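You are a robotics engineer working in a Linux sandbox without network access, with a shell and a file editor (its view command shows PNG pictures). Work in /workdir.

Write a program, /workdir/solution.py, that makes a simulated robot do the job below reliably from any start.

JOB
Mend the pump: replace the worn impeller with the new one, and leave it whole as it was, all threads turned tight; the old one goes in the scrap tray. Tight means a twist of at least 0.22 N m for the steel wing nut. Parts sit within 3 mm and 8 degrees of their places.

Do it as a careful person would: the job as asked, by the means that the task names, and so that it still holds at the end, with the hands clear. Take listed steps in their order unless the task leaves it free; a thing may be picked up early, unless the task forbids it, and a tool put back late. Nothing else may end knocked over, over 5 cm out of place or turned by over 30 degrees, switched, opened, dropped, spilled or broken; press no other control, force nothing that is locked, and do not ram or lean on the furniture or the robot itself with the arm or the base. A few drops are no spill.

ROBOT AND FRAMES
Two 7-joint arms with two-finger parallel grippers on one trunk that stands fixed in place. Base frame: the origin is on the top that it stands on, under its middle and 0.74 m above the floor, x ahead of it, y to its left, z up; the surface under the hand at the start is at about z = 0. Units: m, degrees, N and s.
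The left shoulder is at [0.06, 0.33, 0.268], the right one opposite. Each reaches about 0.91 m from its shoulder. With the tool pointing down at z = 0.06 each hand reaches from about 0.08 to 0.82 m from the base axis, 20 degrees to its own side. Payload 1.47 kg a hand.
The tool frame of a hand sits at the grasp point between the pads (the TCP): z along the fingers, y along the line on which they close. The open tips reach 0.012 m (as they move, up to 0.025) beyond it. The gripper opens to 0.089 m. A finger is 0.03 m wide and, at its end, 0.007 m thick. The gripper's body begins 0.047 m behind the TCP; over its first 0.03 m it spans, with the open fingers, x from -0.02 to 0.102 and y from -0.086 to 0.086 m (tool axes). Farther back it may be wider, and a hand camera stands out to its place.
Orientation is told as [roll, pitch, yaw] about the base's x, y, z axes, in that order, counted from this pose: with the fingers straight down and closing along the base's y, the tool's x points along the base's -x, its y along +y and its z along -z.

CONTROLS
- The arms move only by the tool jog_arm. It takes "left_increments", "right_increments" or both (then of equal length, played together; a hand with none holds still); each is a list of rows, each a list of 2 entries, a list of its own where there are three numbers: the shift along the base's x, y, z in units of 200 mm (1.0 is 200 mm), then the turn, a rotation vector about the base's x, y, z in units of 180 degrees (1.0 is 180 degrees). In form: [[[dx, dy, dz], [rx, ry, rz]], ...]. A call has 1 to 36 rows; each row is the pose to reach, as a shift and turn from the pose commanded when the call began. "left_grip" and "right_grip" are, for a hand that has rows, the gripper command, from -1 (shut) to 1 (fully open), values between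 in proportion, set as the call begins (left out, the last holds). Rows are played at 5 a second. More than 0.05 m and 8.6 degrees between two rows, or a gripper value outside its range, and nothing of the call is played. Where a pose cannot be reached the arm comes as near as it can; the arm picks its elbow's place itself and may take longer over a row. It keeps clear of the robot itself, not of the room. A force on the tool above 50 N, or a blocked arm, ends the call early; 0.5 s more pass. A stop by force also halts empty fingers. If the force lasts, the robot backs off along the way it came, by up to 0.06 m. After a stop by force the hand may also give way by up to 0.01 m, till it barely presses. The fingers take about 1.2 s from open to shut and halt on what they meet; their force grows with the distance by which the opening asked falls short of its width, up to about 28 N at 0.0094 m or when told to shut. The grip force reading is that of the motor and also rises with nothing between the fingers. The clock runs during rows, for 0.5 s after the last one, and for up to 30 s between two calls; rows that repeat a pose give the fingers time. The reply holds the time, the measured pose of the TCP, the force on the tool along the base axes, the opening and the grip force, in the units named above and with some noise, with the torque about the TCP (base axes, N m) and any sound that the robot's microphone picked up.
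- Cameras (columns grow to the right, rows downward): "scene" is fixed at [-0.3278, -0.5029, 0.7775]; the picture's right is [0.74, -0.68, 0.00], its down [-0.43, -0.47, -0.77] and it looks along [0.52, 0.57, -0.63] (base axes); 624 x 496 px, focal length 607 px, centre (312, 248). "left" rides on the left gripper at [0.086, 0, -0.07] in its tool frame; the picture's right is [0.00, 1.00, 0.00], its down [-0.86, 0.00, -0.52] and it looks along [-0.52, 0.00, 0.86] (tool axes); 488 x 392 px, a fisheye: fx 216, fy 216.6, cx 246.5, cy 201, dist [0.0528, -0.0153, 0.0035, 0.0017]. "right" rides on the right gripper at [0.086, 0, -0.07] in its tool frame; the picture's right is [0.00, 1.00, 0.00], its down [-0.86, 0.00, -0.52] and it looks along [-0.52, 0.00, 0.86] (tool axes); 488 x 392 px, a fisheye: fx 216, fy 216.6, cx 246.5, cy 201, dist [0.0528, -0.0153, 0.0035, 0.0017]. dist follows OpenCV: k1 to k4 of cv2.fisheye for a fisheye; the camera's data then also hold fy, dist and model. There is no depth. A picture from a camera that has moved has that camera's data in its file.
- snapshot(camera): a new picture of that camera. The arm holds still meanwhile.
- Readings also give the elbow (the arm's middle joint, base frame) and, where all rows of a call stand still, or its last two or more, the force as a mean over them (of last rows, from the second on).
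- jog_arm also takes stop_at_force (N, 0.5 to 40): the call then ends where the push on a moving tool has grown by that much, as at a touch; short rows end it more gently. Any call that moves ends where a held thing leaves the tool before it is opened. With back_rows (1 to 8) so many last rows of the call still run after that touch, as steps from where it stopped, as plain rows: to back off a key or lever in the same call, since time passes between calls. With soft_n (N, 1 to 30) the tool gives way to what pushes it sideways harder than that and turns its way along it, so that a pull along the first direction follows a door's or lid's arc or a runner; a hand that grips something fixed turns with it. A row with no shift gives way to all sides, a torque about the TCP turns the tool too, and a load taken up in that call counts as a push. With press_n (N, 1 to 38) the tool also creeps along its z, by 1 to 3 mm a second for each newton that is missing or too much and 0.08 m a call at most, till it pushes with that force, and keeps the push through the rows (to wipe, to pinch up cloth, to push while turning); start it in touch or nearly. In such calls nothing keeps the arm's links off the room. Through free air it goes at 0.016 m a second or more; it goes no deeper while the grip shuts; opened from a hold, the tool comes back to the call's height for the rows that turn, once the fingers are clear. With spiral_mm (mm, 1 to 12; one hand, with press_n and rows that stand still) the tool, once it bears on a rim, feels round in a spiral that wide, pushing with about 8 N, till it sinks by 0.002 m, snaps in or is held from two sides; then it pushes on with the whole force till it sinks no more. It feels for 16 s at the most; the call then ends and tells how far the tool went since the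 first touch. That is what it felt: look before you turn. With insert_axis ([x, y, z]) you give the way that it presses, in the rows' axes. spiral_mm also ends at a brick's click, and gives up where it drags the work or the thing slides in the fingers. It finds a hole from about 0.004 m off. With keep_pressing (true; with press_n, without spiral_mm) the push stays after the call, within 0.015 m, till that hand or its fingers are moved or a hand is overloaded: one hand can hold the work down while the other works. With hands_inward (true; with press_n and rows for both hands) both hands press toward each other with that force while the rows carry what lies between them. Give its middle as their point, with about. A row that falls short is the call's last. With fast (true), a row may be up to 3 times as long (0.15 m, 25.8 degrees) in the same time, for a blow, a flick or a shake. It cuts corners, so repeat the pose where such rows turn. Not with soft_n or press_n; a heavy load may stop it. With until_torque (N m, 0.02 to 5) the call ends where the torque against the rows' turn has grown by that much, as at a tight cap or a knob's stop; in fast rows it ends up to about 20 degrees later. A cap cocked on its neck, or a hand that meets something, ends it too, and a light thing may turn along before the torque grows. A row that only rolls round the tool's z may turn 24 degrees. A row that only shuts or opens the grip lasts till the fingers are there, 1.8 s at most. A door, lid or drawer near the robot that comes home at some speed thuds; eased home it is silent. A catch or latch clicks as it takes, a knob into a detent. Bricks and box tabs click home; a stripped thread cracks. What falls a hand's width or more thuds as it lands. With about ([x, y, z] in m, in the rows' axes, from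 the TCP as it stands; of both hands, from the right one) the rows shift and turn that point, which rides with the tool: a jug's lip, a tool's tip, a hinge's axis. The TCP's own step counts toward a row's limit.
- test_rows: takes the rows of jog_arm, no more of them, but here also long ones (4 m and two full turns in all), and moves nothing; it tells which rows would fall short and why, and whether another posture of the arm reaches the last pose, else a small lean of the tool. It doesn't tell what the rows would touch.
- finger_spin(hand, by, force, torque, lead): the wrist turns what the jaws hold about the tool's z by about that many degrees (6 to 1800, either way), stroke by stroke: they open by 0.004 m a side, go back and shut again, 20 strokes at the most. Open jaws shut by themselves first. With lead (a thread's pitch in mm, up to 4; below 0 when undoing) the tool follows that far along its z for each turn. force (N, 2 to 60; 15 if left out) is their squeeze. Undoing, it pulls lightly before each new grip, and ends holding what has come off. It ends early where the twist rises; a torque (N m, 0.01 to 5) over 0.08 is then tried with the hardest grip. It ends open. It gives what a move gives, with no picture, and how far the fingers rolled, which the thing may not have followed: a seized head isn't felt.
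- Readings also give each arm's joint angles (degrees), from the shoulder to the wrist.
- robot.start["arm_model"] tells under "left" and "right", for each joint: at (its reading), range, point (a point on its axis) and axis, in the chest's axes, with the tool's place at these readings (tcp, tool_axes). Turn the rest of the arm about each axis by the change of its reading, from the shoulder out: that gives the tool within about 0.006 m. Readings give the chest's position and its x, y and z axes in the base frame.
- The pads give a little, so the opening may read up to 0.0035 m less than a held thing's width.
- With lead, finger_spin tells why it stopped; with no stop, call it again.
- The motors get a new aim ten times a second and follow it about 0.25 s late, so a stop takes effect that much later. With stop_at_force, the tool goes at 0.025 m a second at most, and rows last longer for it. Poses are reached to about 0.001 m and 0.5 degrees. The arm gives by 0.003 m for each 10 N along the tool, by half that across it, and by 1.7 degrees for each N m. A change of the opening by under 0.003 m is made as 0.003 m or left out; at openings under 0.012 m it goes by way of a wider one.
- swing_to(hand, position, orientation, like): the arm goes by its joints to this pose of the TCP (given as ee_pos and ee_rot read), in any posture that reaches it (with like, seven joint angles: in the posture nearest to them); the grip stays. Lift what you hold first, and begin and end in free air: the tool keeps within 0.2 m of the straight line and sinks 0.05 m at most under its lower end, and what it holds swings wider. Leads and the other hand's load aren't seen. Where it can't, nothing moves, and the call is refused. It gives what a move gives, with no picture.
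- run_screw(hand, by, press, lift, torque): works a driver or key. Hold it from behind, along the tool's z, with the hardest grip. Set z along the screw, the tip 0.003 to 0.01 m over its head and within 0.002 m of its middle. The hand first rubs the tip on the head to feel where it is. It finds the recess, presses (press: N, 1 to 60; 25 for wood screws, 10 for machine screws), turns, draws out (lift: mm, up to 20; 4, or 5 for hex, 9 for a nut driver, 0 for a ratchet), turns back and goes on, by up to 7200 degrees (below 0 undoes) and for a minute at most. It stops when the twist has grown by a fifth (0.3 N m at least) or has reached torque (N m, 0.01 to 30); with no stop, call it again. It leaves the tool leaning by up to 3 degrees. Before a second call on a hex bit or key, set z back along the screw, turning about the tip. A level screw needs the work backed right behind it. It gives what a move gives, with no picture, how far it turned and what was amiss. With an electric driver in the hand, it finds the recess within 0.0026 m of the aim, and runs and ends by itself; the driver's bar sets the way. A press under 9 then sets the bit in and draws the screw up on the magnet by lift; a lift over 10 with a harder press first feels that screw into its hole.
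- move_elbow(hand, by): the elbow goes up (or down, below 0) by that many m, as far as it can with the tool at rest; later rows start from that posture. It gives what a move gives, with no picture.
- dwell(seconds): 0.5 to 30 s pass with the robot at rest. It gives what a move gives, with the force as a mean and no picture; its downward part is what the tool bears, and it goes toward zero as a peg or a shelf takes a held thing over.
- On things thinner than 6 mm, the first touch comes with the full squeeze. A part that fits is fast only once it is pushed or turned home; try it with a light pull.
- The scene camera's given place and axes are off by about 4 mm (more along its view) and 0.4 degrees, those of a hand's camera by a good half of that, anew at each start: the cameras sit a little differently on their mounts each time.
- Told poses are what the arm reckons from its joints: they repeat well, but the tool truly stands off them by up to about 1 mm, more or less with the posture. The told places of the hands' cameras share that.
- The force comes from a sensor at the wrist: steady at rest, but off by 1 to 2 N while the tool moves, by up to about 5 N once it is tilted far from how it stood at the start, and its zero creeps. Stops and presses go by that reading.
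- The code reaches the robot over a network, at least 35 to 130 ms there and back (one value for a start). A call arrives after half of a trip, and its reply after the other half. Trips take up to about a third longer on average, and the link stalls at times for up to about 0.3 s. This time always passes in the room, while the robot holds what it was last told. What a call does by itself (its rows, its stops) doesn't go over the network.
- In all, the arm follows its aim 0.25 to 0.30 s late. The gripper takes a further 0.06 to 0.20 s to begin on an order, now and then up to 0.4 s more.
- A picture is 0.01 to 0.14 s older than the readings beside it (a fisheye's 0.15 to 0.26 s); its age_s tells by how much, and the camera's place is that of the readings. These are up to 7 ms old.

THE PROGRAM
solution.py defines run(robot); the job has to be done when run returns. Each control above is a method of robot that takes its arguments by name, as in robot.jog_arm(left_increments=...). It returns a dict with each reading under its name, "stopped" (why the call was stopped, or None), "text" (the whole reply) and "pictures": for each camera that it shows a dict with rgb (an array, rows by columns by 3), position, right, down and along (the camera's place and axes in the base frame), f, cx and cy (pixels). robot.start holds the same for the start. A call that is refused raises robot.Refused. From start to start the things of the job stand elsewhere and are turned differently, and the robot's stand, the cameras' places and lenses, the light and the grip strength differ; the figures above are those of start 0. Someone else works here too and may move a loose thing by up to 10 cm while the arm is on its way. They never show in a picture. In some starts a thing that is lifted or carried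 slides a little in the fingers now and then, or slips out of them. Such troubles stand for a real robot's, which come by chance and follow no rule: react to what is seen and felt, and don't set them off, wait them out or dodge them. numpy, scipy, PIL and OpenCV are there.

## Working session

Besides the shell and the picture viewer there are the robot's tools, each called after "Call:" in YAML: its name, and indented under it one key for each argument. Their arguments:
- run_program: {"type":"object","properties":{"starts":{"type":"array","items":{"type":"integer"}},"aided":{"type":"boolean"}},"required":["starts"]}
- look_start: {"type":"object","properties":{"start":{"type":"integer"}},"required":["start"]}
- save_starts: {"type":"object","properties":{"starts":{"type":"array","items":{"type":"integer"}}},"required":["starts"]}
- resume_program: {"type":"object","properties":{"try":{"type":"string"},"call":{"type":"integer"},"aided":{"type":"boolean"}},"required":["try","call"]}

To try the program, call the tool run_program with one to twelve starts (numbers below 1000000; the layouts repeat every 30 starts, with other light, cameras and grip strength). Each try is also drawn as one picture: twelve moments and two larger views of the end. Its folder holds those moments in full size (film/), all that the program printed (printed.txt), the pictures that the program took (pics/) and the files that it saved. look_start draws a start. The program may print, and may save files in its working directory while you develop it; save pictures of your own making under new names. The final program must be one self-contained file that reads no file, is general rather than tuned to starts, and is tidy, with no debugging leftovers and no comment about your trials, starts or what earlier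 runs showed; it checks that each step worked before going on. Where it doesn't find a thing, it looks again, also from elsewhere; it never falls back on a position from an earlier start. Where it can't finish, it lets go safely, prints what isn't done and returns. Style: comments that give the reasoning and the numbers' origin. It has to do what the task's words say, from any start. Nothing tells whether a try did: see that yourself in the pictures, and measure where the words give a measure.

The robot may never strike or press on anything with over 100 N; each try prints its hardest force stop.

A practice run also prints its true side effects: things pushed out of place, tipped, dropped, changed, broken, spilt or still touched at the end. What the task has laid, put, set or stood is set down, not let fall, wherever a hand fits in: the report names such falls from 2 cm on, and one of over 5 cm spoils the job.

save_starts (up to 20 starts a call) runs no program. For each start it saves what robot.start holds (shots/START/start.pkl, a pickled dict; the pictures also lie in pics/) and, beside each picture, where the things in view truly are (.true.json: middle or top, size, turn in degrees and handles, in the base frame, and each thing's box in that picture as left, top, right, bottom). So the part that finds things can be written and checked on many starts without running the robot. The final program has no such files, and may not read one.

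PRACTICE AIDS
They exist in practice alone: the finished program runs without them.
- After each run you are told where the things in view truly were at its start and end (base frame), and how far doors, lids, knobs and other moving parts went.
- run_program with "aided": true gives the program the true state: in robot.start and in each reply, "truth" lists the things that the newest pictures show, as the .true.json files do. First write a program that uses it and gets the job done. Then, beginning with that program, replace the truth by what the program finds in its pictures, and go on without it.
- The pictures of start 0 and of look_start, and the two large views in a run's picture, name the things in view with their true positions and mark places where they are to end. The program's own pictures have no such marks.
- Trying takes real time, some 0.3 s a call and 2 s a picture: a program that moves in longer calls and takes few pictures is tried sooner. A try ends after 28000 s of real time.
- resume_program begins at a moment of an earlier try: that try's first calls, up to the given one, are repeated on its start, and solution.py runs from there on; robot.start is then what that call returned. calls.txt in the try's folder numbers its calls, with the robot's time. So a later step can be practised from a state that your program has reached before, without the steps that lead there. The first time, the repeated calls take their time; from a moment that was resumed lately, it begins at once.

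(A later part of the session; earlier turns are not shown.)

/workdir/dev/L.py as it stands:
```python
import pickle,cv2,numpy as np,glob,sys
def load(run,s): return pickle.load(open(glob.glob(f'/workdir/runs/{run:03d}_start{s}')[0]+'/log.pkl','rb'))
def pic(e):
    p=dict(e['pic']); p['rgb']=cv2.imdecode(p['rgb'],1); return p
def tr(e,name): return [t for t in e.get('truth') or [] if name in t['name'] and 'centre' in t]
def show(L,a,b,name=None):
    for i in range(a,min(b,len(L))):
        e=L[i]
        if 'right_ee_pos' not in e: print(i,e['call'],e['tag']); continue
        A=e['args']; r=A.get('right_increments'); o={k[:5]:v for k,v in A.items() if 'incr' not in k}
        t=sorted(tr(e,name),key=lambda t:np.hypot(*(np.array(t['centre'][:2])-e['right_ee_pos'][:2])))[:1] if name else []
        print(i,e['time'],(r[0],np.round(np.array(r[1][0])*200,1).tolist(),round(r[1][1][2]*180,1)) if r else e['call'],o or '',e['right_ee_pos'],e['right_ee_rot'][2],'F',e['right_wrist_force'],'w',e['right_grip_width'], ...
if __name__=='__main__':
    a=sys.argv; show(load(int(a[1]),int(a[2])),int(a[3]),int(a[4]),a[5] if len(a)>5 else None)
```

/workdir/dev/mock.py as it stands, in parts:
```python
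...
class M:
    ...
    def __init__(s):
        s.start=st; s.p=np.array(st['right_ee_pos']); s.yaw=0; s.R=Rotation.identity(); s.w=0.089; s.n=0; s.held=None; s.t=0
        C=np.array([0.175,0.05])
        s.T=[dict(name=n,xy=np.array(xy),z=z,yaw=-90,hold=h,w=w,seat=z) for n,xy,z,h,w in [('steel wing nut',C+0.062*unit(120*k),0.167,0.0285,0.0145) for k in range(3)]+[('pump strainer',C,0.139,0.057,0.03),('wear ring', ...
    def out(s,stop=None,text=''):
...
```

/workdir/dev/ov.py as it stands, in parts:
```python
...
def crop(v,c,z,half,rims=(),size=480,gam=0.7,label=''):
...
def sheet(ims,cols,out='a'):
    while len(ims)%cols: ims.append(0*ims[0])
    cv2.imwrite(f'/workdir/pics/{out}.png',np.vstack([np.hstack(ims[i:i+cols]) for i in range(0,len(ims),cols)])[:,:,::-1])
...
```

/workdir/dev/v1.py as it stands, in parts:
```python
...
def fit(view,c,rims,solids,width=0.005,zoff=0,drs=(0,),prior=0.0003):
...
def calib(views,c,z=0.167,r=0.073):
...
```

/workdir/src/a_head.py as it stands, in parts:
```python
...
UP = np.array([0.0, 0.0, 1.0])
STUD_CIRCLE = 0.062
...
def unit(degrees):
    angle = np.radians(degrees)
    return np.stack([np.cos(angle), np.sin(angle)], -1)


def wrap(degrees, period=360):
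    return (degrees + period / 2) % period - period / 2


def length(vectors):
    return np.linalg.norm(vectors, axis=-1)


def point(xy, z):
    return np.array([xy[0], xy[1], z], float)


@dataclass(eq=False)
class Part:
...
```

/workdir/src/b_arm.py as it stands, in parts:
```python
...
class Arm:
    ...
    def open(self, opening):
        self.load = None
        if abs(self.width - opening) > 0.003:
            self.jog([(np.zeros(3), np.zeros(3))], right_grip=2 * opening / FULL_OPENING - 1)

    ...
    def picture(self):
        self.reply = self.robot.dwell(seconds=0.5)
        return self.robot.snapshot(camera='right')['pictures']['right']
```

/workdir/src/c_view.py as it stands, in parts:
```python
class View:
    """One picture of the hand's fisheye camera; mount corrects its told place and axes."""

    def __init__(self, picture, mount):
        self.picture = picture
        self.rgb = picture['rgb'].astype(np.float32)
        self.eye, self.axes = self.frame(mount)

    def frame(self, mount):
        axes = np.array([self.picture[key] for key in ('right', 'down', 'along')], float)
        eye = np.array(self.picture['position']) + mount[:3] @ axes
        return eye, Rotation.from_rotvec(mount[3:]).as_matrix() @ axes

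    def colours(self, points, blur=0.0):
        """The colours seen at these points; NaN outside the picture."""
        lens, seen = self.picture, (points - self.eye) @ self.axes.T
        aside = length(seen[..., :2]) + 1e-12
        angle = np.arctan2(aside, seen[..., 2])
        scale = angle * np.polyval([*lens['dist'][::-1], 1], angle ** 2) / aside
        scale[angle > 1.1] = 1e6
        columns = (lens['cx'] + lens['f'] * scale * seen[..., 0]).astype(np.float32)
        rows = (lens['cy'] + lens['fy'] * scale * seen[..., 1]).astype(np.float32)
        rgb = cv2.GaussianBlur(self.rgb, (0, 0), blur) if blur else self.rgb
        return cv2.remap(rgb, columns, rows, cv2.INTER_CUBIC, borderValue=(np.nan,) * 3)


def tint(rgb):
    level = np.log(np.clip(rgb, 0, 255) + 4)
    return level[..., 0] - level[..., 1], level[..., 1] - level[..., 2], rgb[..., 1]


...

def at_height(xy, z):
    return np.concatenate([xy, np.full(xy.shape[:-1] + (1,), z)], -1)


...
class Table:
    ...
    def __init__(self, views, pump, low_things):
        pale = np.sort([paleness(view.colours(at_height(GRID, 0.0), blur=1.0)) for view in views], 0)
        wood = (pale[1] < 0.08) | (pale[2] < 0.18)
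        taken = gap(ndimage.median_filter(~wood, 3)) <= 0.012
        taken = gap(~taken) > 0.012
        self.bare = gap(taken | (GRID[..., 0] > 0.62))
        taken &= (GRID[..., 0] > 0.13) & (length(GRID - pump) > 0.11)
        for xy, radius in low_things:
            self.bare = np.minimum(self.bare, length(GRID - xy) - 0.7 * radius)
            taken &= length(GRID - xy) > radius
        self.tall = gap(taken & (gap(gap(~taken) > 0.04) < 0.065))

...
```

```bash
cd /workdir; python3 dev/L.py 19 16 541 560 hous| cut -c1-200; echo; python3 dev/L.py 19 9 452 476 hous | cut -c1-200
```

```text
541 851.9 (3, [-0.4, 0.0, 90.0], 0.1)  [0.2196, 0.2205, 0.2031] -106.6 F [-0.2, -0.3, 0.0] w 0.0656  ([0.228, 0.211], 0.003, -96.0, 0)
542 853.0 dwell {'secon': 0.5} [0.2196, 0.2207, 0.203] -106.6 F [-0.1, -0.5, 0.5] w 0.0656  ([0.228, 0.211], 0.003, -96.0, 0)
543 snapshot loose housing
544 854.4 (3, [0.8, -0.4, -90.0], 0.1)  [0.2207, 0.2205, 0.1125] -106.6 F [-0.5, -0.2, 0.8] w 0.0656  ([0.228, 0.211], 0.003, -96.0, 0)
545 856.9 (9, [-0.3, -0.2, -44.5], 0.0) {'stop_': 5} [0.2202, 0.2204, 0.0683] -106.6 F [-0.4, -0.3, 0.4] w 0.0656  ([0.228, 0.211], 0.003, -96.0, 0)
546 858.9 (1, [0.0, 0.0, 0.0], 0.0) {'right': -1} [0.22, 0.2205, 0.0685] -106.6 F [-0.4, -0.5, 0.8] w 0.0492  ([0.228, 0.211], 0.003, -96.0, 0)
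547 860.0 (2, [0.0, 0.0, 70.0], 0.0)  [0.2202, 0.2193, 0.1379] -106.6 F [-0.1, -0.3, -1.6] w 0.0492  ([0.228, 0.21], 0.072, -96.0, 0)
548 861.1 dwell {'secon': 0.5} [0.2203, 0.22, 0.138] -106.6 F [-0.1, -0.2, -1.6] w 0.0492  ([0.228, 0.21], 0.072, -96.0, 0)
549 snapshot held housing
550 862.8 (4, [0.0, 0.0, 132.0], 0.0)  [0.2204, 0.2189, 0.2698] -106.5 F [0.1, -0.4, -1.7] w 0.0492  ([0.228, 0.21], 0.204, -96.0, 0)
551 865.7 (7, [-63.4, -265.2, 20.2], 5.9)  [0.1573, -0.0444, 0.2914] -100.4 F [0.0, -0.2, -1.2] w 0.0492  ([0.166, -0.053], 0.225, -89.0, 0)
552 866.8 dwell {'secon': 0.5} [0.1573, -0.0444, 0.2913] -100.4 F [-0.1, -0.3, -1.3] w 0.0492  ([0.166, -0.053], 0.225, -89.0, 0)
553 snapshot heldpump housing
554 869.1 (3, [17.7, 94.4, -21.3], -0.2)  [0.1751, 0.0484, 0.2704] -100.4 F [-0.4, -0.4, -1.3] w 0.0492  ([0.184, 0.04], 0.204, -89.0, 0)
555 870.0 (1, [-0.1, 1.6, -22.4], -0.2)  [0.1746, 0.0504, 0.2475] -100.9 F [-0.4, -0.5, -1.5] w 0.0492  ([0.184, 0.042], 0.181, -90.0, 0)
556 870.8 (1, [0.3, -0.3, 0.4], 0.2)  [0.1746, 0.0501, 0.2478] -100.9 F [-0.3, -0.4, -1.3] w 0.0492  ([0.184, 0.042], 0.182, -90.0, 0)
557 871.7 (1, [0.3, -0.1, 0.1], 0.2)  [0.1754, 0.0494, 0.2475] -100.4 F [-0.1, -0.3, -1.2] w 0.0492  ([0.185, 0.041], 0.181, -89.0, 0)
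558 872.6 (1, [-0.3, 0.4, 0.4], -0.1)  [0.1747, 0.0502, 0.2484] -100.4 F [0.1, -0.3, -1.1] w 0.0492  ([0.184, 0.042], 0.182, -89.0, 0)
559 879.1 (30, [-0.0, -0.0, -87.4], 0.0) {'stop_': 4} [0.175, 0.0505, 0.1687] -100.4 F [-0.1, -0.3, -1.3] w 0.0492 [' the force on the tool chang'] ([0.184, 0.042], 0.103, -89.0, 0)

452 snapshot loose housing
453 687.4 (3, [0.0, -0.5, -92.9], 0.1)  [0.4314, -0.1906, 0.1133] -134.3 F [-0.7, -0.1, 1.0] w 0.0659 ['head pan, tilt: [-3.9, 63.2]'] ([0.44, -0.199], 0.003, -90.0, 0)
454 690.0 (10, [0.1, 0.1, -45.3], 0.0) {'stop_': 5} [0.4313, -0.19, 0.0676] -134.3 F [0.1, -0.3, 1.0] w 0.0659 ['head pan, tilt: [-3.9, 63.2]'] ([0.44, -0.199], 0.003, -90.0, 0)
455 690.9 (1, [0.1, -0.4, 0.3], 0.0)  [0.4311, -0.1901, 0.0677] -134.3 F [0.1, -0.4, 1.2] w 0.0659 ['head pan, tilt: [-3.9, 63.2]'] ([0.44, -0.199], 0.003, -90.0, 0)
456 691.7 (1, [0.3, -0.3, 0.2], 0.0)  [0.4321, -0.1911, 0.0679] -134.3 F [0.0, -0.4, 1.0] w 0.0659 ['head pan, tilt: [-3.9, 63.2]'] ([0.44, -0.199], 0.003, -90.0, 0)
457 692.7 (1, [-0.4, 0.4, 0.1], 0.0)  [0.4312, -0.1912, 0.0682] -134.2 F [0.1, -1.0, 0.8] w 0.0659 ['head pan, tilt: [-3.9, 63.2]'] ([0.44, -0.199], 0.003, -90.0, 0)
458 694.7 (1, [0.0, 0.0, 0.0], 0.0) {'right': -1} [0.4309, -0.1907, 0.0681] -134.2 F [-0.3, -0.5, 1.7] w 0.05 ['head pan, tilt: [-3.9, 63.2]'] ([0.44, -0.199], 0.003, -90.0, 0)
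459 695.7 (2, [0.0, 0.0, 70.0], -0.0)  [0.431, -0.1912, 0.1388] -134.2 F [-0.4, -0.2, -0.8] w 0.05 ['head pan, tilt: [-3.9, 63.2]'] ([0.44, -0.2], 0.073, -90.0, 0)
460 696.9 dwell {'secon': 0.5} [0.431, -0.1901, 0.1382] -134.2 F [0.0, -0.2, -1.1] w 0.05 ['head pan, tilt: [-3.9, 63.2]'] ([0.44, -0.199], 0.072, -90.0, 0)
461 snapshot held housing
462 699.0 (6, [0.0, 0.0, 211.8], -0.0)  [0.4314, -0.1904, 0.3502] -134.2 F [-0.3, -0.5, -0.8] w 0.05 ['head pan, tilt: [-3.9, 63.2]'] ([0.44, -0.199], 0.285, -90.0, 0)
463 702.4 (9, [-324.5, 119.9, -0.2], 0.2)  [0.108, -0.0707, 0.35] -133.8 F [-0.3, -0.3, -0.6] w 0.05 ['head pan, tilt: [-3.9, 63.2]'] ([0.117, -0.079], 0.284, -90.0, 0)
464 703.6 (2, [-1.1, 0.2, -60.0], -0.2)  [0.1067, -0.0706, 0.2898] -134.2 F [-0.4, -0.4, -0.3] w 0.05 ['head pan, tilt: [-3.9, 63.2]'] ([0.115, -0.079], 0.224, -90.0, 0)
465 704.7 dwell {'secon': 0.5} [0.1067, -0.0706, 0.2899] -134.2 F [-0.4, -0.4, -0.4] w 0.05 ['head pan, tilt: [-3.9, 63.2]'] ([0.115, -0.079], 0.224, -90.0, 0)
466 snapshot heldpump housing
467 706.8 (3, [68.3, 70.6, -19.9], 0.2)  [0.1734, -0.0007, 0.2702] -133.7 F [-0.1, -0.5, -1.0] w 0.05 ['head pan, tilt: [-3.9, 63.2]'] ([0.182, -0.009], 0.205, -90.0, 0)
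468 707.7 (1, [1.6, 0.7, -22.2], -0.3)  [0.1749, -0.0, 0.2476] -134.2 F [-0.3, -0.6, -0.7] w 0.05 ['head pan, tilt: [-3.9, 63.2]'] ([0.184, -0.009], 0.182, -90.0, 0)
469 714.0 (29, [-0.0, -0.0, -86.6], 0.0) {'stop_': 4} [0.1756, 0.0003, 0.1686] -134.2 F [-0.5, -0.4, -0.7] w 0.05 ['head pan, tilt: [-3.9, 63.2]', ' the force on the tool chang'] ([0.184, -0.008], 0.1
470 725.6 (2, [0.0, 0.0, 0.0], 0.0) {'press': 8, 'spira': 3, 'inser': [0, 0, -1]} [0.1747, 0.0007, 0.1676] -132.8 F [-0.5, -0.5, -0.7] w 0.05 ['the right tool went since th', 'head pan, tilt: [-3.9, 6
471 726.7 (3, [-0.0, -0.0, -6.6], 0.0) {'stop_': 4} [0.1748, 0.0009, 0.1678] -132.8 F [-0.4, -0.4, -0.3] w 0.05 ['head pan, tilt: [-3.9, 63.2]', ' the force on the tool chang'] ([0.184, -0.008], 0.103
472 743.9 (2, [0.0, 0.0, 0.0], 0.0) {'press': 8, 'spira': 3, 'inser': [0, 0, -1]} [0.1747, -0.0005, 0.1665] -134.0 F [-1.3, -1.3, 7.7] w 0.05 ['the right tool went since th', 'head pan, tilt: [-3.9, 6
473 745.0 (2, [-0.0, -0.0, -5.5], 0.0) {'stop_': 4} [0.1747, -0.0008, 0.1667] -133.9 F [-0.6, -1.0, 1.6] w 0.05 ['head pan, tilt: [-3.9, 63.2]', ' the force on the tool chang'] ([0.184, -0.009], 0.103
474 746.3 (1, [0.0, 0.0, 0.0], 0.0) {'right': 0.4831460674157304} [0.1745, -0.0018, 0.1665] -133.9 F [-0.5, -0.1, 1.3] w 0.0662 ['head pan, tilt: [-3.9, 63.2]'] ([0.184, -0.009], 0.103, -91.0, 0)
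475 748.1 (2, [0.0, 0.0, 45.0], 0.0)  [0.1741, -0.0008, 0.2112] -133.9 F [-0.3, -0.5, 1.0] w 0.0662 ['head pan, tilt: [-3.9, 63.2]'] ([0.184, -0.009], 0.103, -91.0, 0)
```

```bash
cd /workdir; cat > dev/D.py <<'E'
"""dataset access"""
import sys,os; sys.path[:0]=['/workdir/dev']
from L import *
import v1
from v0 import View as V0
def u_(a): return np.array([np.cos(np.radians(a)),np.sin(np.radians(a))])
TN={'wing nut':'steel wing nut','strainer':'pump strainer','housing':'pump housing'}
def true(e,name):
    out=[]
    for t in e.get('truth') or []:
        if t['name']==TN.get(name,name) and 'centre' in t:
            xy=np.array(t['centre'][:2]); f=t['foot_top_z'][0]
            if name=='housing': xy=xy-0.0085*(u_(t['yaw'])+u_(t['yaw']+90)); f-=0.003
            out.append((xy,f,t['yaw'],t['tilt']))
    return out
def build(run):
    D={}
    for d in sorted(glob.glob(f'/workdir/runs/{run:03d}_start*')):
        s=int(d.split('start')[1]); L=load(run,s); S=[]
        for i,e in enumerate(L):
            if 'pic' in e and e['args']['camera']=='right':
                e=dict(e); e['i']=i; e['read']={k:v for k,v in L[i-1].items() if k.startswith('right')}; e['s']=s; S.append(e)
        C=[e for e in S if e['tag']=='calib']
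        x,_=v1.calib([V0(pic(e)) for e in C],true(C[0],'strainer')[0][0])
        for e in S: e['mount']=x[2:8]; e['off']=x[:2]-true(C[0],'strainer')[0][0]
        D[s]=S
    pickle.dump(D,open(f'/workdir/dev/data{run}.pkl','wb'))
def data(run): return pickle.load(open(f'/workdir/dev/data{run}.pkl','rb'))
if __name__=='__main__': build(int(sys.argv[1]))
E
python3 dev/D.py 19; cat > dev/t8.py <<'E'
from D import *
import ov
D=data(19); ims=[]
for name,half,z in (('wing nut',0.03,0.012),('impeller cap',0.03,0.012),('wear ring',0.05,0.014),('new impeller',0.055,0.012),('housing',0.115,0.03),('strainer',0.1,0.028)):
    n=0
    for s,S in D.items():
        E=[e for e in S if e['tag']=='loose '+name]
        if not E or n>=8: continue
        e=E[0]; t=min(true(e,name),key=lambda t:np.hypot(*(t[0]-e['read']['right_ee_pos'][:2])))
        ims.append(ov.crop(V0(pic(e),e['mount']),t[0],z,half,size=200,label=f'{s} {t[2]:.0f}')); n+=1
ov.sheet(ims,8)
E
python3 dev/t8.py
```

```text
(no output)
```

View /workdir/pics/a.png

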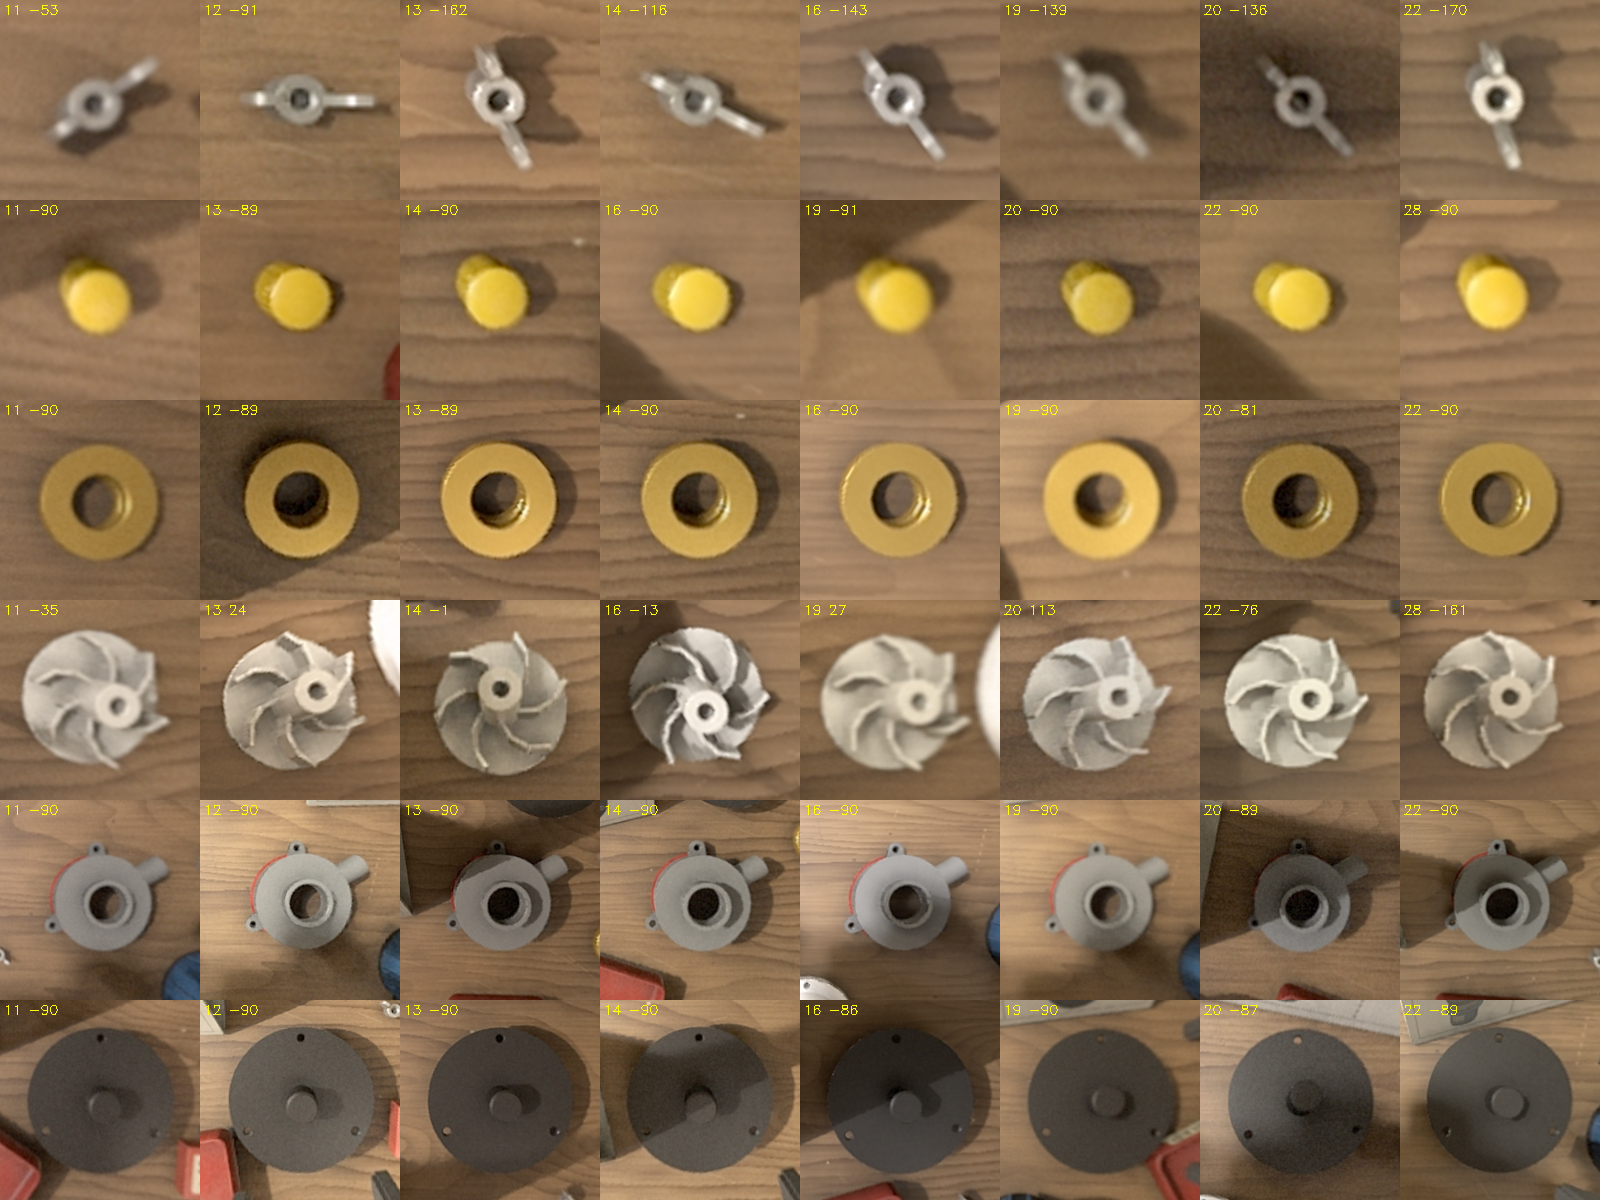

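```bash
cd /workdir; cat > dev/t9.py <<'E'
from D import *
import ov
D=data(19); ims=[]
for s in (19,20):
    E=[e for e in D[s] if e['tag'].startswith('onpump')]
    print([e['tag'][7:11] for e in E])
    for k in (1,3,4,6,7,8,10,12):
        e=E[k]
        ims.append(ov.crop(V0(pic(e),e['mount']),[0.175,0.05],0.15,0.1,size=380,label=f"{s} {e['tag']}"))
ov.sheet(ims,4)
E
python3 dev/t9.py
```

```text
['wing', 'wing', 'wing', 'stra', 'wear', 'hous', 'impe', 'worn', 'new ', 'impe', 'hous', 'wear', 'stra', 'wing', 'wing', 'wing', 'stra', 'stra', 'stra', 'stra']
['wing', 'wing', 'wing', 'stra', 'wear', 'hous', 'impe', 'worn', 'new ', 'impe', 'hous', 'wear', 'stra', 'wing', 'wing', 'wing', 'stra', 'stra', 'stra', 'stra']
```

View /workdir/pics/a.png

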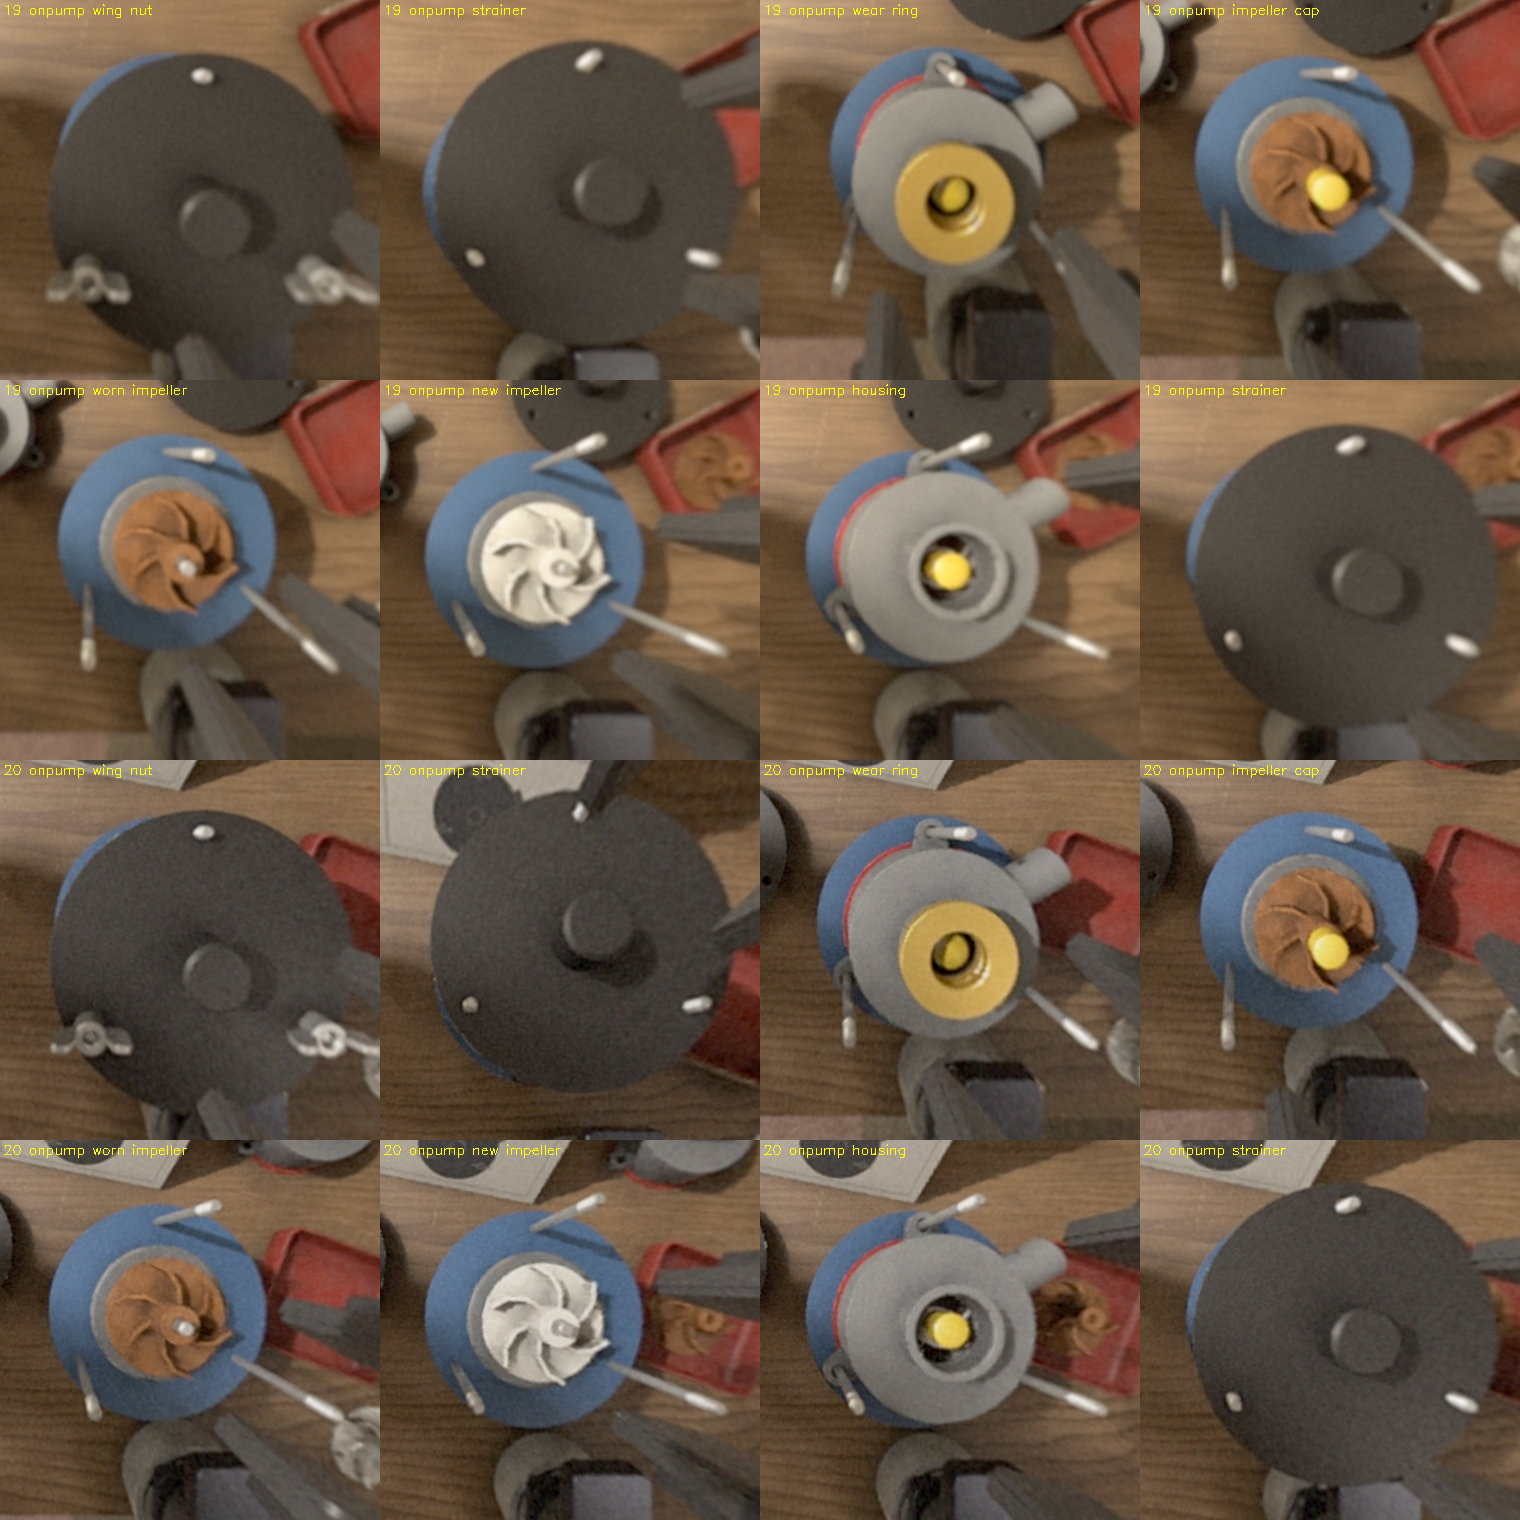

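```bash
cd /workdir; cat > dev/t10.py <<'E'
from D import *
import ov
D=data(19); ims=[]
def avg(name,tag,half,z,dy=0,size=400,sym=1):
    acc=[]
    for s,S in D.items():
        for e in S:
            if e['tag']!=tag+' '+name or not true(e,name): continue
            t=min(true(e,name),key=lambda t:np.hypot(*(t[0]-e['read']['right_ee_pos'][:2])))
            if np.hypot(*(t[0]-e['read']['right_ee_pos'][:2]))>0.04: continue
            v=V0(pic(e),e['mount']); c=t[0]
            rim={'wing nut':[(0.012,0.0075)],'housing':[(0.055,0.025),(0.055,0.02),(0.039,0.053)],'strainer':[(0.028,0.073)]}.get(name,[(0.026,0.011)])
            c=v1.fit(v,c,rim,[],0.002,t[1])[0]
            a=np.linspace(half,-half,size); X,Y=np.meshgrid(a,a,indexing='ij')
            for k in range(sym):
                y=t[2]+dy+k*360/sym
                P=c+X[...,None]*u_(y)+Y[...,None]*u_(y+90)
                im=v.colours(np.dstack([P,0*X+t[1]+z])); acc.append(im/np.nanmean(im))
    im=np.nanmean(acc,0); im=np.clip((im-im.min())/(im.max()-im.min())*255,0,255).astype(np.uint8).copy()
    st=0.005 if half<0.03 else 0.01 if half<0.06 else 0.02
    for g in np.arange(-20,21)*st:
        k=int(round((half-g)/(2*half)*(size-1)))
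        if 0<=k<size: im[k,::6]=(0,255,0); im[::6,k]=(0,255,0)
    cv2.putText(im,f'{name} z{z} n{len(acc)} grid{st}',(3,14),0,0.45,(255,0,0),1); ims.append(im)
for z in (0.012,0.016,0.0195): avg('wing nut','loose',0.025,z,sym=2)
avg('strainer','loose',0.1,0.028,90)
avg('new impeller','loose',0.05,0.0135);avg('new impeller','loose',0.05,0.026);avg('new impeller','loose',0.05,0.002);avg('worn impeller','onpump',0.05,0.0135)
for z in (0.009,0.02,0.039,0.055): avg('housing','loose',0.1,z,90)
ov.sheet(ims,4)
E
python3 dev/t10.py
```

```text
(no output)
```

View /workdir/pics/a.png

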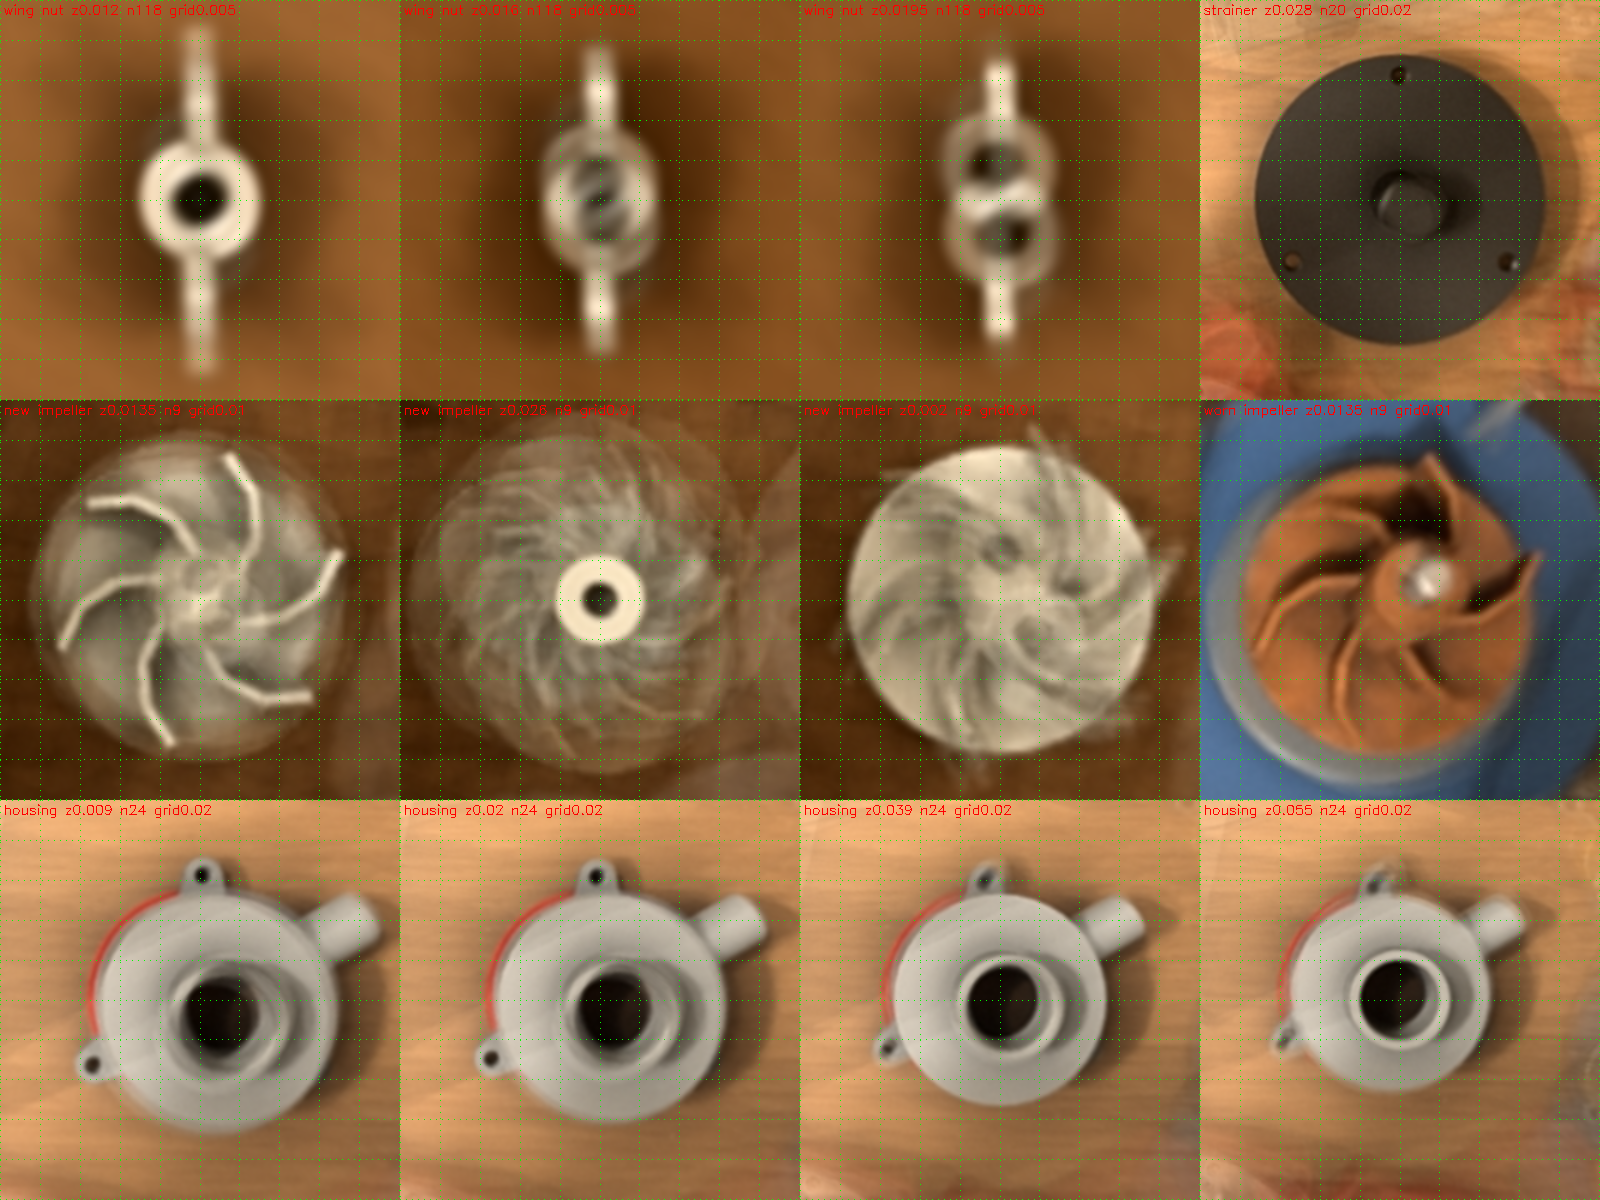

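```bash
cd /workdir; python3 - <<'E'
s=open('src/c_view.py').read()
a=s.index('class View'); b=s.index('def tint')
s='''def circle(z, radius, centre=(0.0, 0.0)):
    """An edge as rows of place and direction. Small circles get more than their share of rows."""
    angles = np.linspace(0, 360, int(10 + 1200 * radius), endpoint=False)
    return np.c_[at_height(centre + radius * unit(angles), z), at_height(unit(angles + 90), 0)]


def strip(corners, half_width, spacing=0.0025):
    """The two long edges of a strip that runs through these corners."""
    rows = []
    for start, end in zip(np.array(corners)[:-1], np.array(corners)[1:]):
        along = (end - start) / length(end - start)
        aside = np.cross(UP, along) / length(along[:2])
        for place in np.linspace(start, end, 2 * round(length(end - start) / spacing) + 1)[1::2]:
            rows += [np.r_[place + side * half_width * aside, along] for side in (-1, 1)]
    return np.array(rows)


def placed(edges, poses):
    """The edges at each pose (x, y, height of the foot, yaw)."""
    poses = np.atleast_2d(poses)
    turn = np.exp(1j * np.radians(poses[:, 3:]))
    place, along = turn * (edges[:, 0] + 1j * edges[:, 1]), turn * (edges[:, 3] + 1j * edges[:, 4])
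    flat = np.zeros(place.shape)
    return np.stack([place.real + poses[:, :1], place.imag + poses[:, 1:2], edges[:, 2] + poses[:, 2:3],
                     along.real, along.imag, edges[:, 5] + flat], -1)


def around(count, *edges):
    """So many copies of the edges, evenly round the axis."""
    return placed(np.vstack(edges), [(0, 0, 0, 360 * k / count) for k in range(count)]).reshape(-1, 6)


def lattice(pose, steps, counts):
    axes = [value + step * np.arange(-count, count + 1) for value, step, count in zip(pose, steps, counts)]
    return np.stack(np.meshgrid(*axes), -1).reshape(-1, 4)


class View:
    """One picture of the hand's fisheye camera; mount corrects its told place and axes."""

    def __init__(self, picture, mount):
        self.picture = picture
        self.rgb = cv2.GaussianBlur(picture['rgb'].astype(np.float32), (0, 0), SIG)
        self.aim(mount)
        dx, dy = (cv2.Scharr(self.rgb, -1, *order) / 32 for order in ((1, 0), (0, 1)))
        level = cv2.GaussianBlur((dx * dx + dy * dy).sum(2), (0, 0), NRM) + EPS
        self.slopes = ((dx + 1j * dy) ** 2).sum(2) / level

    def aim(self, mount):
        told = np.array([self.picture[key] for key in ('right', 'down', 'along')], float)
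        self.eye = np.array(self.picture['position']) + mount[:3] @ told
        self.axes = Rotation.from_rotvec(mount[3:]).as_matrix() @ told

    def pixels(self, points):
        """Column + 1j * row of each point."""
        lens, seen = self.picture, (points - self.eye) @ self.axes.T
        aside = np.hypot(seen[..., 0], seen[..., 1]) + 1e-12
        angle = np.arctan2(aside, seen[..., 2])
        scale = np.where(angle < 1.1, angle * np.polyval([*lens['dist'][::-1], 1], angle ** 2), 9) / aside
        return (lens['cx'] + lens['f'] * scale * seen[..., 0]
                + 1j * (lens['cy'] + lens['fy'] * scale * seen[..., 1]))

    @staticmethod
    def read(image, pixels, outside):
        return cv2.remap(image, pixels.real.astype(np.float32), pixels.imag.astype(np.float32),
                         cv2.INTER_CUBIC, borderValue=(outside,) * 3)

    def colours(self, points):
        """The colours seen at a table of points; NaN outside the picture."""
        return self.read(self.rgb, self.pixels(points), np.nan)

    def match(self, edges, poses):
        """For each pose, how well the picture's edges lie on these and run the same way."""
        scores = []
        for some in np.array_split(poses, len(poses) // 2000 + 1):
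            rows = placed(edges, some)
            pixels = self.pixels(rows[..., :3])
            way = self.pixels(rows[..., :3] + 0.0005 * rows[..., 3:]) - pixels + 1e-9
            seen = self.read(self.slopes.real, pixels, 0) + 1j * self.read(self.slopes.imag, pixels, 0)
            scores.append(-(seen * way.conj() / way).real.mean(1))
        return np.concatenate(scores)

    def best(self, edges, poses):
        return poses[self.match(edges, poses).argmax()]

    def fit(self, shape, guess, span, depth=0.0, turn=None):
        """The pose near guess at which the shape fits best, and its score there."""
        step = 0.8 * length(guess[:3] - self.eye) / self.picture['f']
        steps = np.array([step, step, 2 * step, np.degrees(step / shape.radius)])
        count = round(span / step)
        pose = self.best(shape.rims, lattice(guess, steps, (count, count, round(depth / steps[2]), 0)))
        edges = shape.rims
        if shape.period:
            count = int((turn or shape.period / 2) / steps[3]) + 1
            pose = self.best(shape.marks, lattice(pose, steps, (0, 0, 0, count)))
            edges = np.vstack([edges, shape.marks])
        for share in (0.5, 0.2, 0.08):
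            pose = self.best(edges, lattice(pose, share * steps, (2, 2, 2 * bool(depth), 2 * bool(shape.period))))
        return pose, self.match(edges, pose[None])[0]


SIG, NRM, EPS = 0.7, 2.5, 12


@dataclass
class Shape:
    radius: float
    rims: np.ndarray
    period: float = 0
    marks: np.ndarray = None


STUD = (STUD_CIRCLE, 0.0)
NUT = Shape(0.018, np.r_[circle(0.012, 0.0075), circle(0.012, 0.0037)], 180,
            around(2, strip([(0.008, 0, 0.013), (0.0165, 0, 0.0195)], 0.0018, 0.002)))
STRAINER = Shape(0.073, np.r_[circle(0.028, 0.073), circle(0.05, 0.015)], 120,
                 around(3, circle(0.028, 0.004, STUD)))
RING = Shape(0.029, np.r_[circle(0.014, 0.0285), circle(0.014, 0.015)])
HOUSING = Shape(0.088, np.r_[circle(0.055, 0.025), circle(0.055, 0.02), circle(0.039, 0.053)], 360,
                np.r_[around(3, circle(0.011, 0.004, STUD), circle(0.011, 0.009, STUD)),
                      strip([point(r * unit(-60), 0.02) for r in (0.06, 0.085)], 0.011)])
CAP = Shape(0.009, np.r_[circle(0.012, 0.009)])
IMPELLER = Shape(0.038, np.r_[circle(0.026, 0.011), circle(0.026, 0.0042), circle(0.002, 0.038)], 60,
                 around(6, strip([(0.0175, -0.014, 0.0135), (0.0268, -0.0133, 0.0135),
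                                  (0.0363, -0.0073, 0.0135)], 0.0013, 0.004)))


'''+s[b:]
s=s.replace(', blur=1.0)',')')
a=s.index('def at_height'); b=s.index('def gap')
h=s[a:b]; s=s[:a]+s[b:]
open('src/c_view.py','w').write(s)
t=open('src/a_head.py').read()
t=t.replace('@dataclass(eq=False)',h+'@dataclass(eq=False)')
open('src/a_head.py','w').write(t)
E
cat src/[a-d]_*.py > dev/prog.py
cat > dev/t11.py <<'E'
from D import *
import prog as P, time
np.set_printoptions(precision=2,suppress=True,linewidth=200)
SH={'wing nut':P.NUT,'impeller cap':P.CAP,'wear ring':P.RING,'new impeller':P.IMPELLER,'worn impeller':P.IMPELLER,'housing':P.HOUSING,'strainer':P.STRAINER}
D=data(19); rng=np.random.default_rng(0)
def ev(tag,name,verbose=True):
    R=[]
    for s,S in D.items():
        for e in S:
            if e['tag']!=tag+' '+name: continue
            v=P.View(pic(e),e['mount']); sh=SH[name]
            for t in true(e,name):
                if np.hypot(*(t[0]-e['read']['right_ee_pos'][:2]))>(0.04 if tag=='loose' else 0.07): continue
                y=t[2]+(90 if name in('housing','strainer') else 0)
                z=t[1] if tag=='loose' or name!='wing nut' else round(t[1],3)
                g=np.r_[t[0]+rng.uniform(-0.003,0.003,2),z,y+rng.uniform(-180,180)]
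                p,sc=v.fit(sh,g,0.006)
                d=p[:2]-t[0]; hy=e['read']['right_ee_rot'][2]
                g[:2]+=(sh.radius+0.015)*u_(rng.uniform(0,360)); sc0=v.fit(sh,g,0.006)[1]
                R.append([s,e['i'],d[0]*1e3,d[1]*1e3,P.wrap(p[3]-y,sh.period) if sh.period else 0,sc,sc0])
    R=np.array(R)
    if verbose: print(tag,name,len(R),'mean',R[:,2:5].mean(0),'sd',R[:,2:5].std(0),'max',np.abs(R[:,2:5]).max(0),'score',np.percentile(R[:,5],[0,10,50]),'false',np.percentile(R[:,6],[50,100]))
    return R
if __name__=='__main__':
    t0=time.time()
    for tag in('loose','onpump'):
        for n in SH: ev(tag,n)
    print(time.time()-t0)
E
cd dev; python3 t11.py
```

```text
loose wing nut 59 mean [ 0.2   0.92 -0.4 ] sd [0.67 0.71 0.44] max [1.47 2.36 1.67] score [1.29 1.46 1.78] false [0.37 0.64]
loose impeller cap 21 mean [0.15 0.67 0.  ] sd [0.48 0.62 0.  ] max [0.96 1.77 0.  ] score [2.11 2.4  2.66] false [0.38 0.67]
loose wear ring 20 mean [-0.15  0.14  0.  ] sd [0.8  0.73 0.  ] max [1.35 1.4  0.  ] score [1.73 1.83 2.25] false [0.22 0.37]
loose new impeller 9 mean [-0.18  0.55 -0.16] sd [0.52 0.45 0.42] max [1.12 1.32 0.76] score [1.55 1.65 1.94] false [0.17 0.35]
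loose worn impeller 9 mean [-0.27  0.61  0.19] sd [0.7  0.67 0.46] max [1.46 1.76 1.05] score [1.1  1.18 1.39] false [0.23 0.31]
loose housing 24 mean [-0.78  0.07  0.24] sd [0.57 0.57 0.49] max [1.74 1.42 1.29] score [1.21 1.28 1.43] false [0.21 0.41]
loose strainer 20 mean [-0.19  0.43 -0.12] sd [0.72 0.71 0.61] max [1.67 1.97 1.39] score [1.13 1.27 1.53] false [0.14 0.26]
onpump wing nut 114 mean [ 0.54  1.37 -2.61] sd [ 1.    1.08 16.47] max [ 5.7   6.43 71.33] score [0.39 0.76 1.11] false [0.34 0.79]
onpump impeller cap 20 mean [0.26 0.78 0.  ] sd [0.54 0.6  0.  ] max [1.26 1.55 0.  ] score [1.21 1.39 1.9 ] false [0.66 1.08]
onpump wear ring 19 mean [-0.16  0.12  0.  ] sd [0.66 0.62 0.  ] max [1.3  1.41 0.  ] score [1.61 1.72 1.98] false [0.26 0.34]
onpump new impeller 9 mean [-0.06  0.6  -0.53] sd [0.66 0.53 0.29] max [1.4  1.74 1.04] score [1.47 1.61 1.85] false [0.19 0.23]
onpump worn impeller 9 mean [-0.26  0.4   0.01] sd [0.55 0.35 0.59] max [1.06 0.97 1.28] score [1.03 1.05 1.19] false [0.16 0.25]
onpump housing 19 mean [-0.51  0.12  2.09] sd [ 0.5   0.48 24.  ] max [ 1.34  1.18 71.45] score [1.06 1.11 1.22] false [0.2  0.39]
onpump strainer 47 mean [-0.18  0.26  1.35] sd [0.73 0.58 4.5 ] max [ 1.51  1.36 15.4 ] score [0.78 0.82 1.16] false [0.14 0.26]
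25.012479305267334
```

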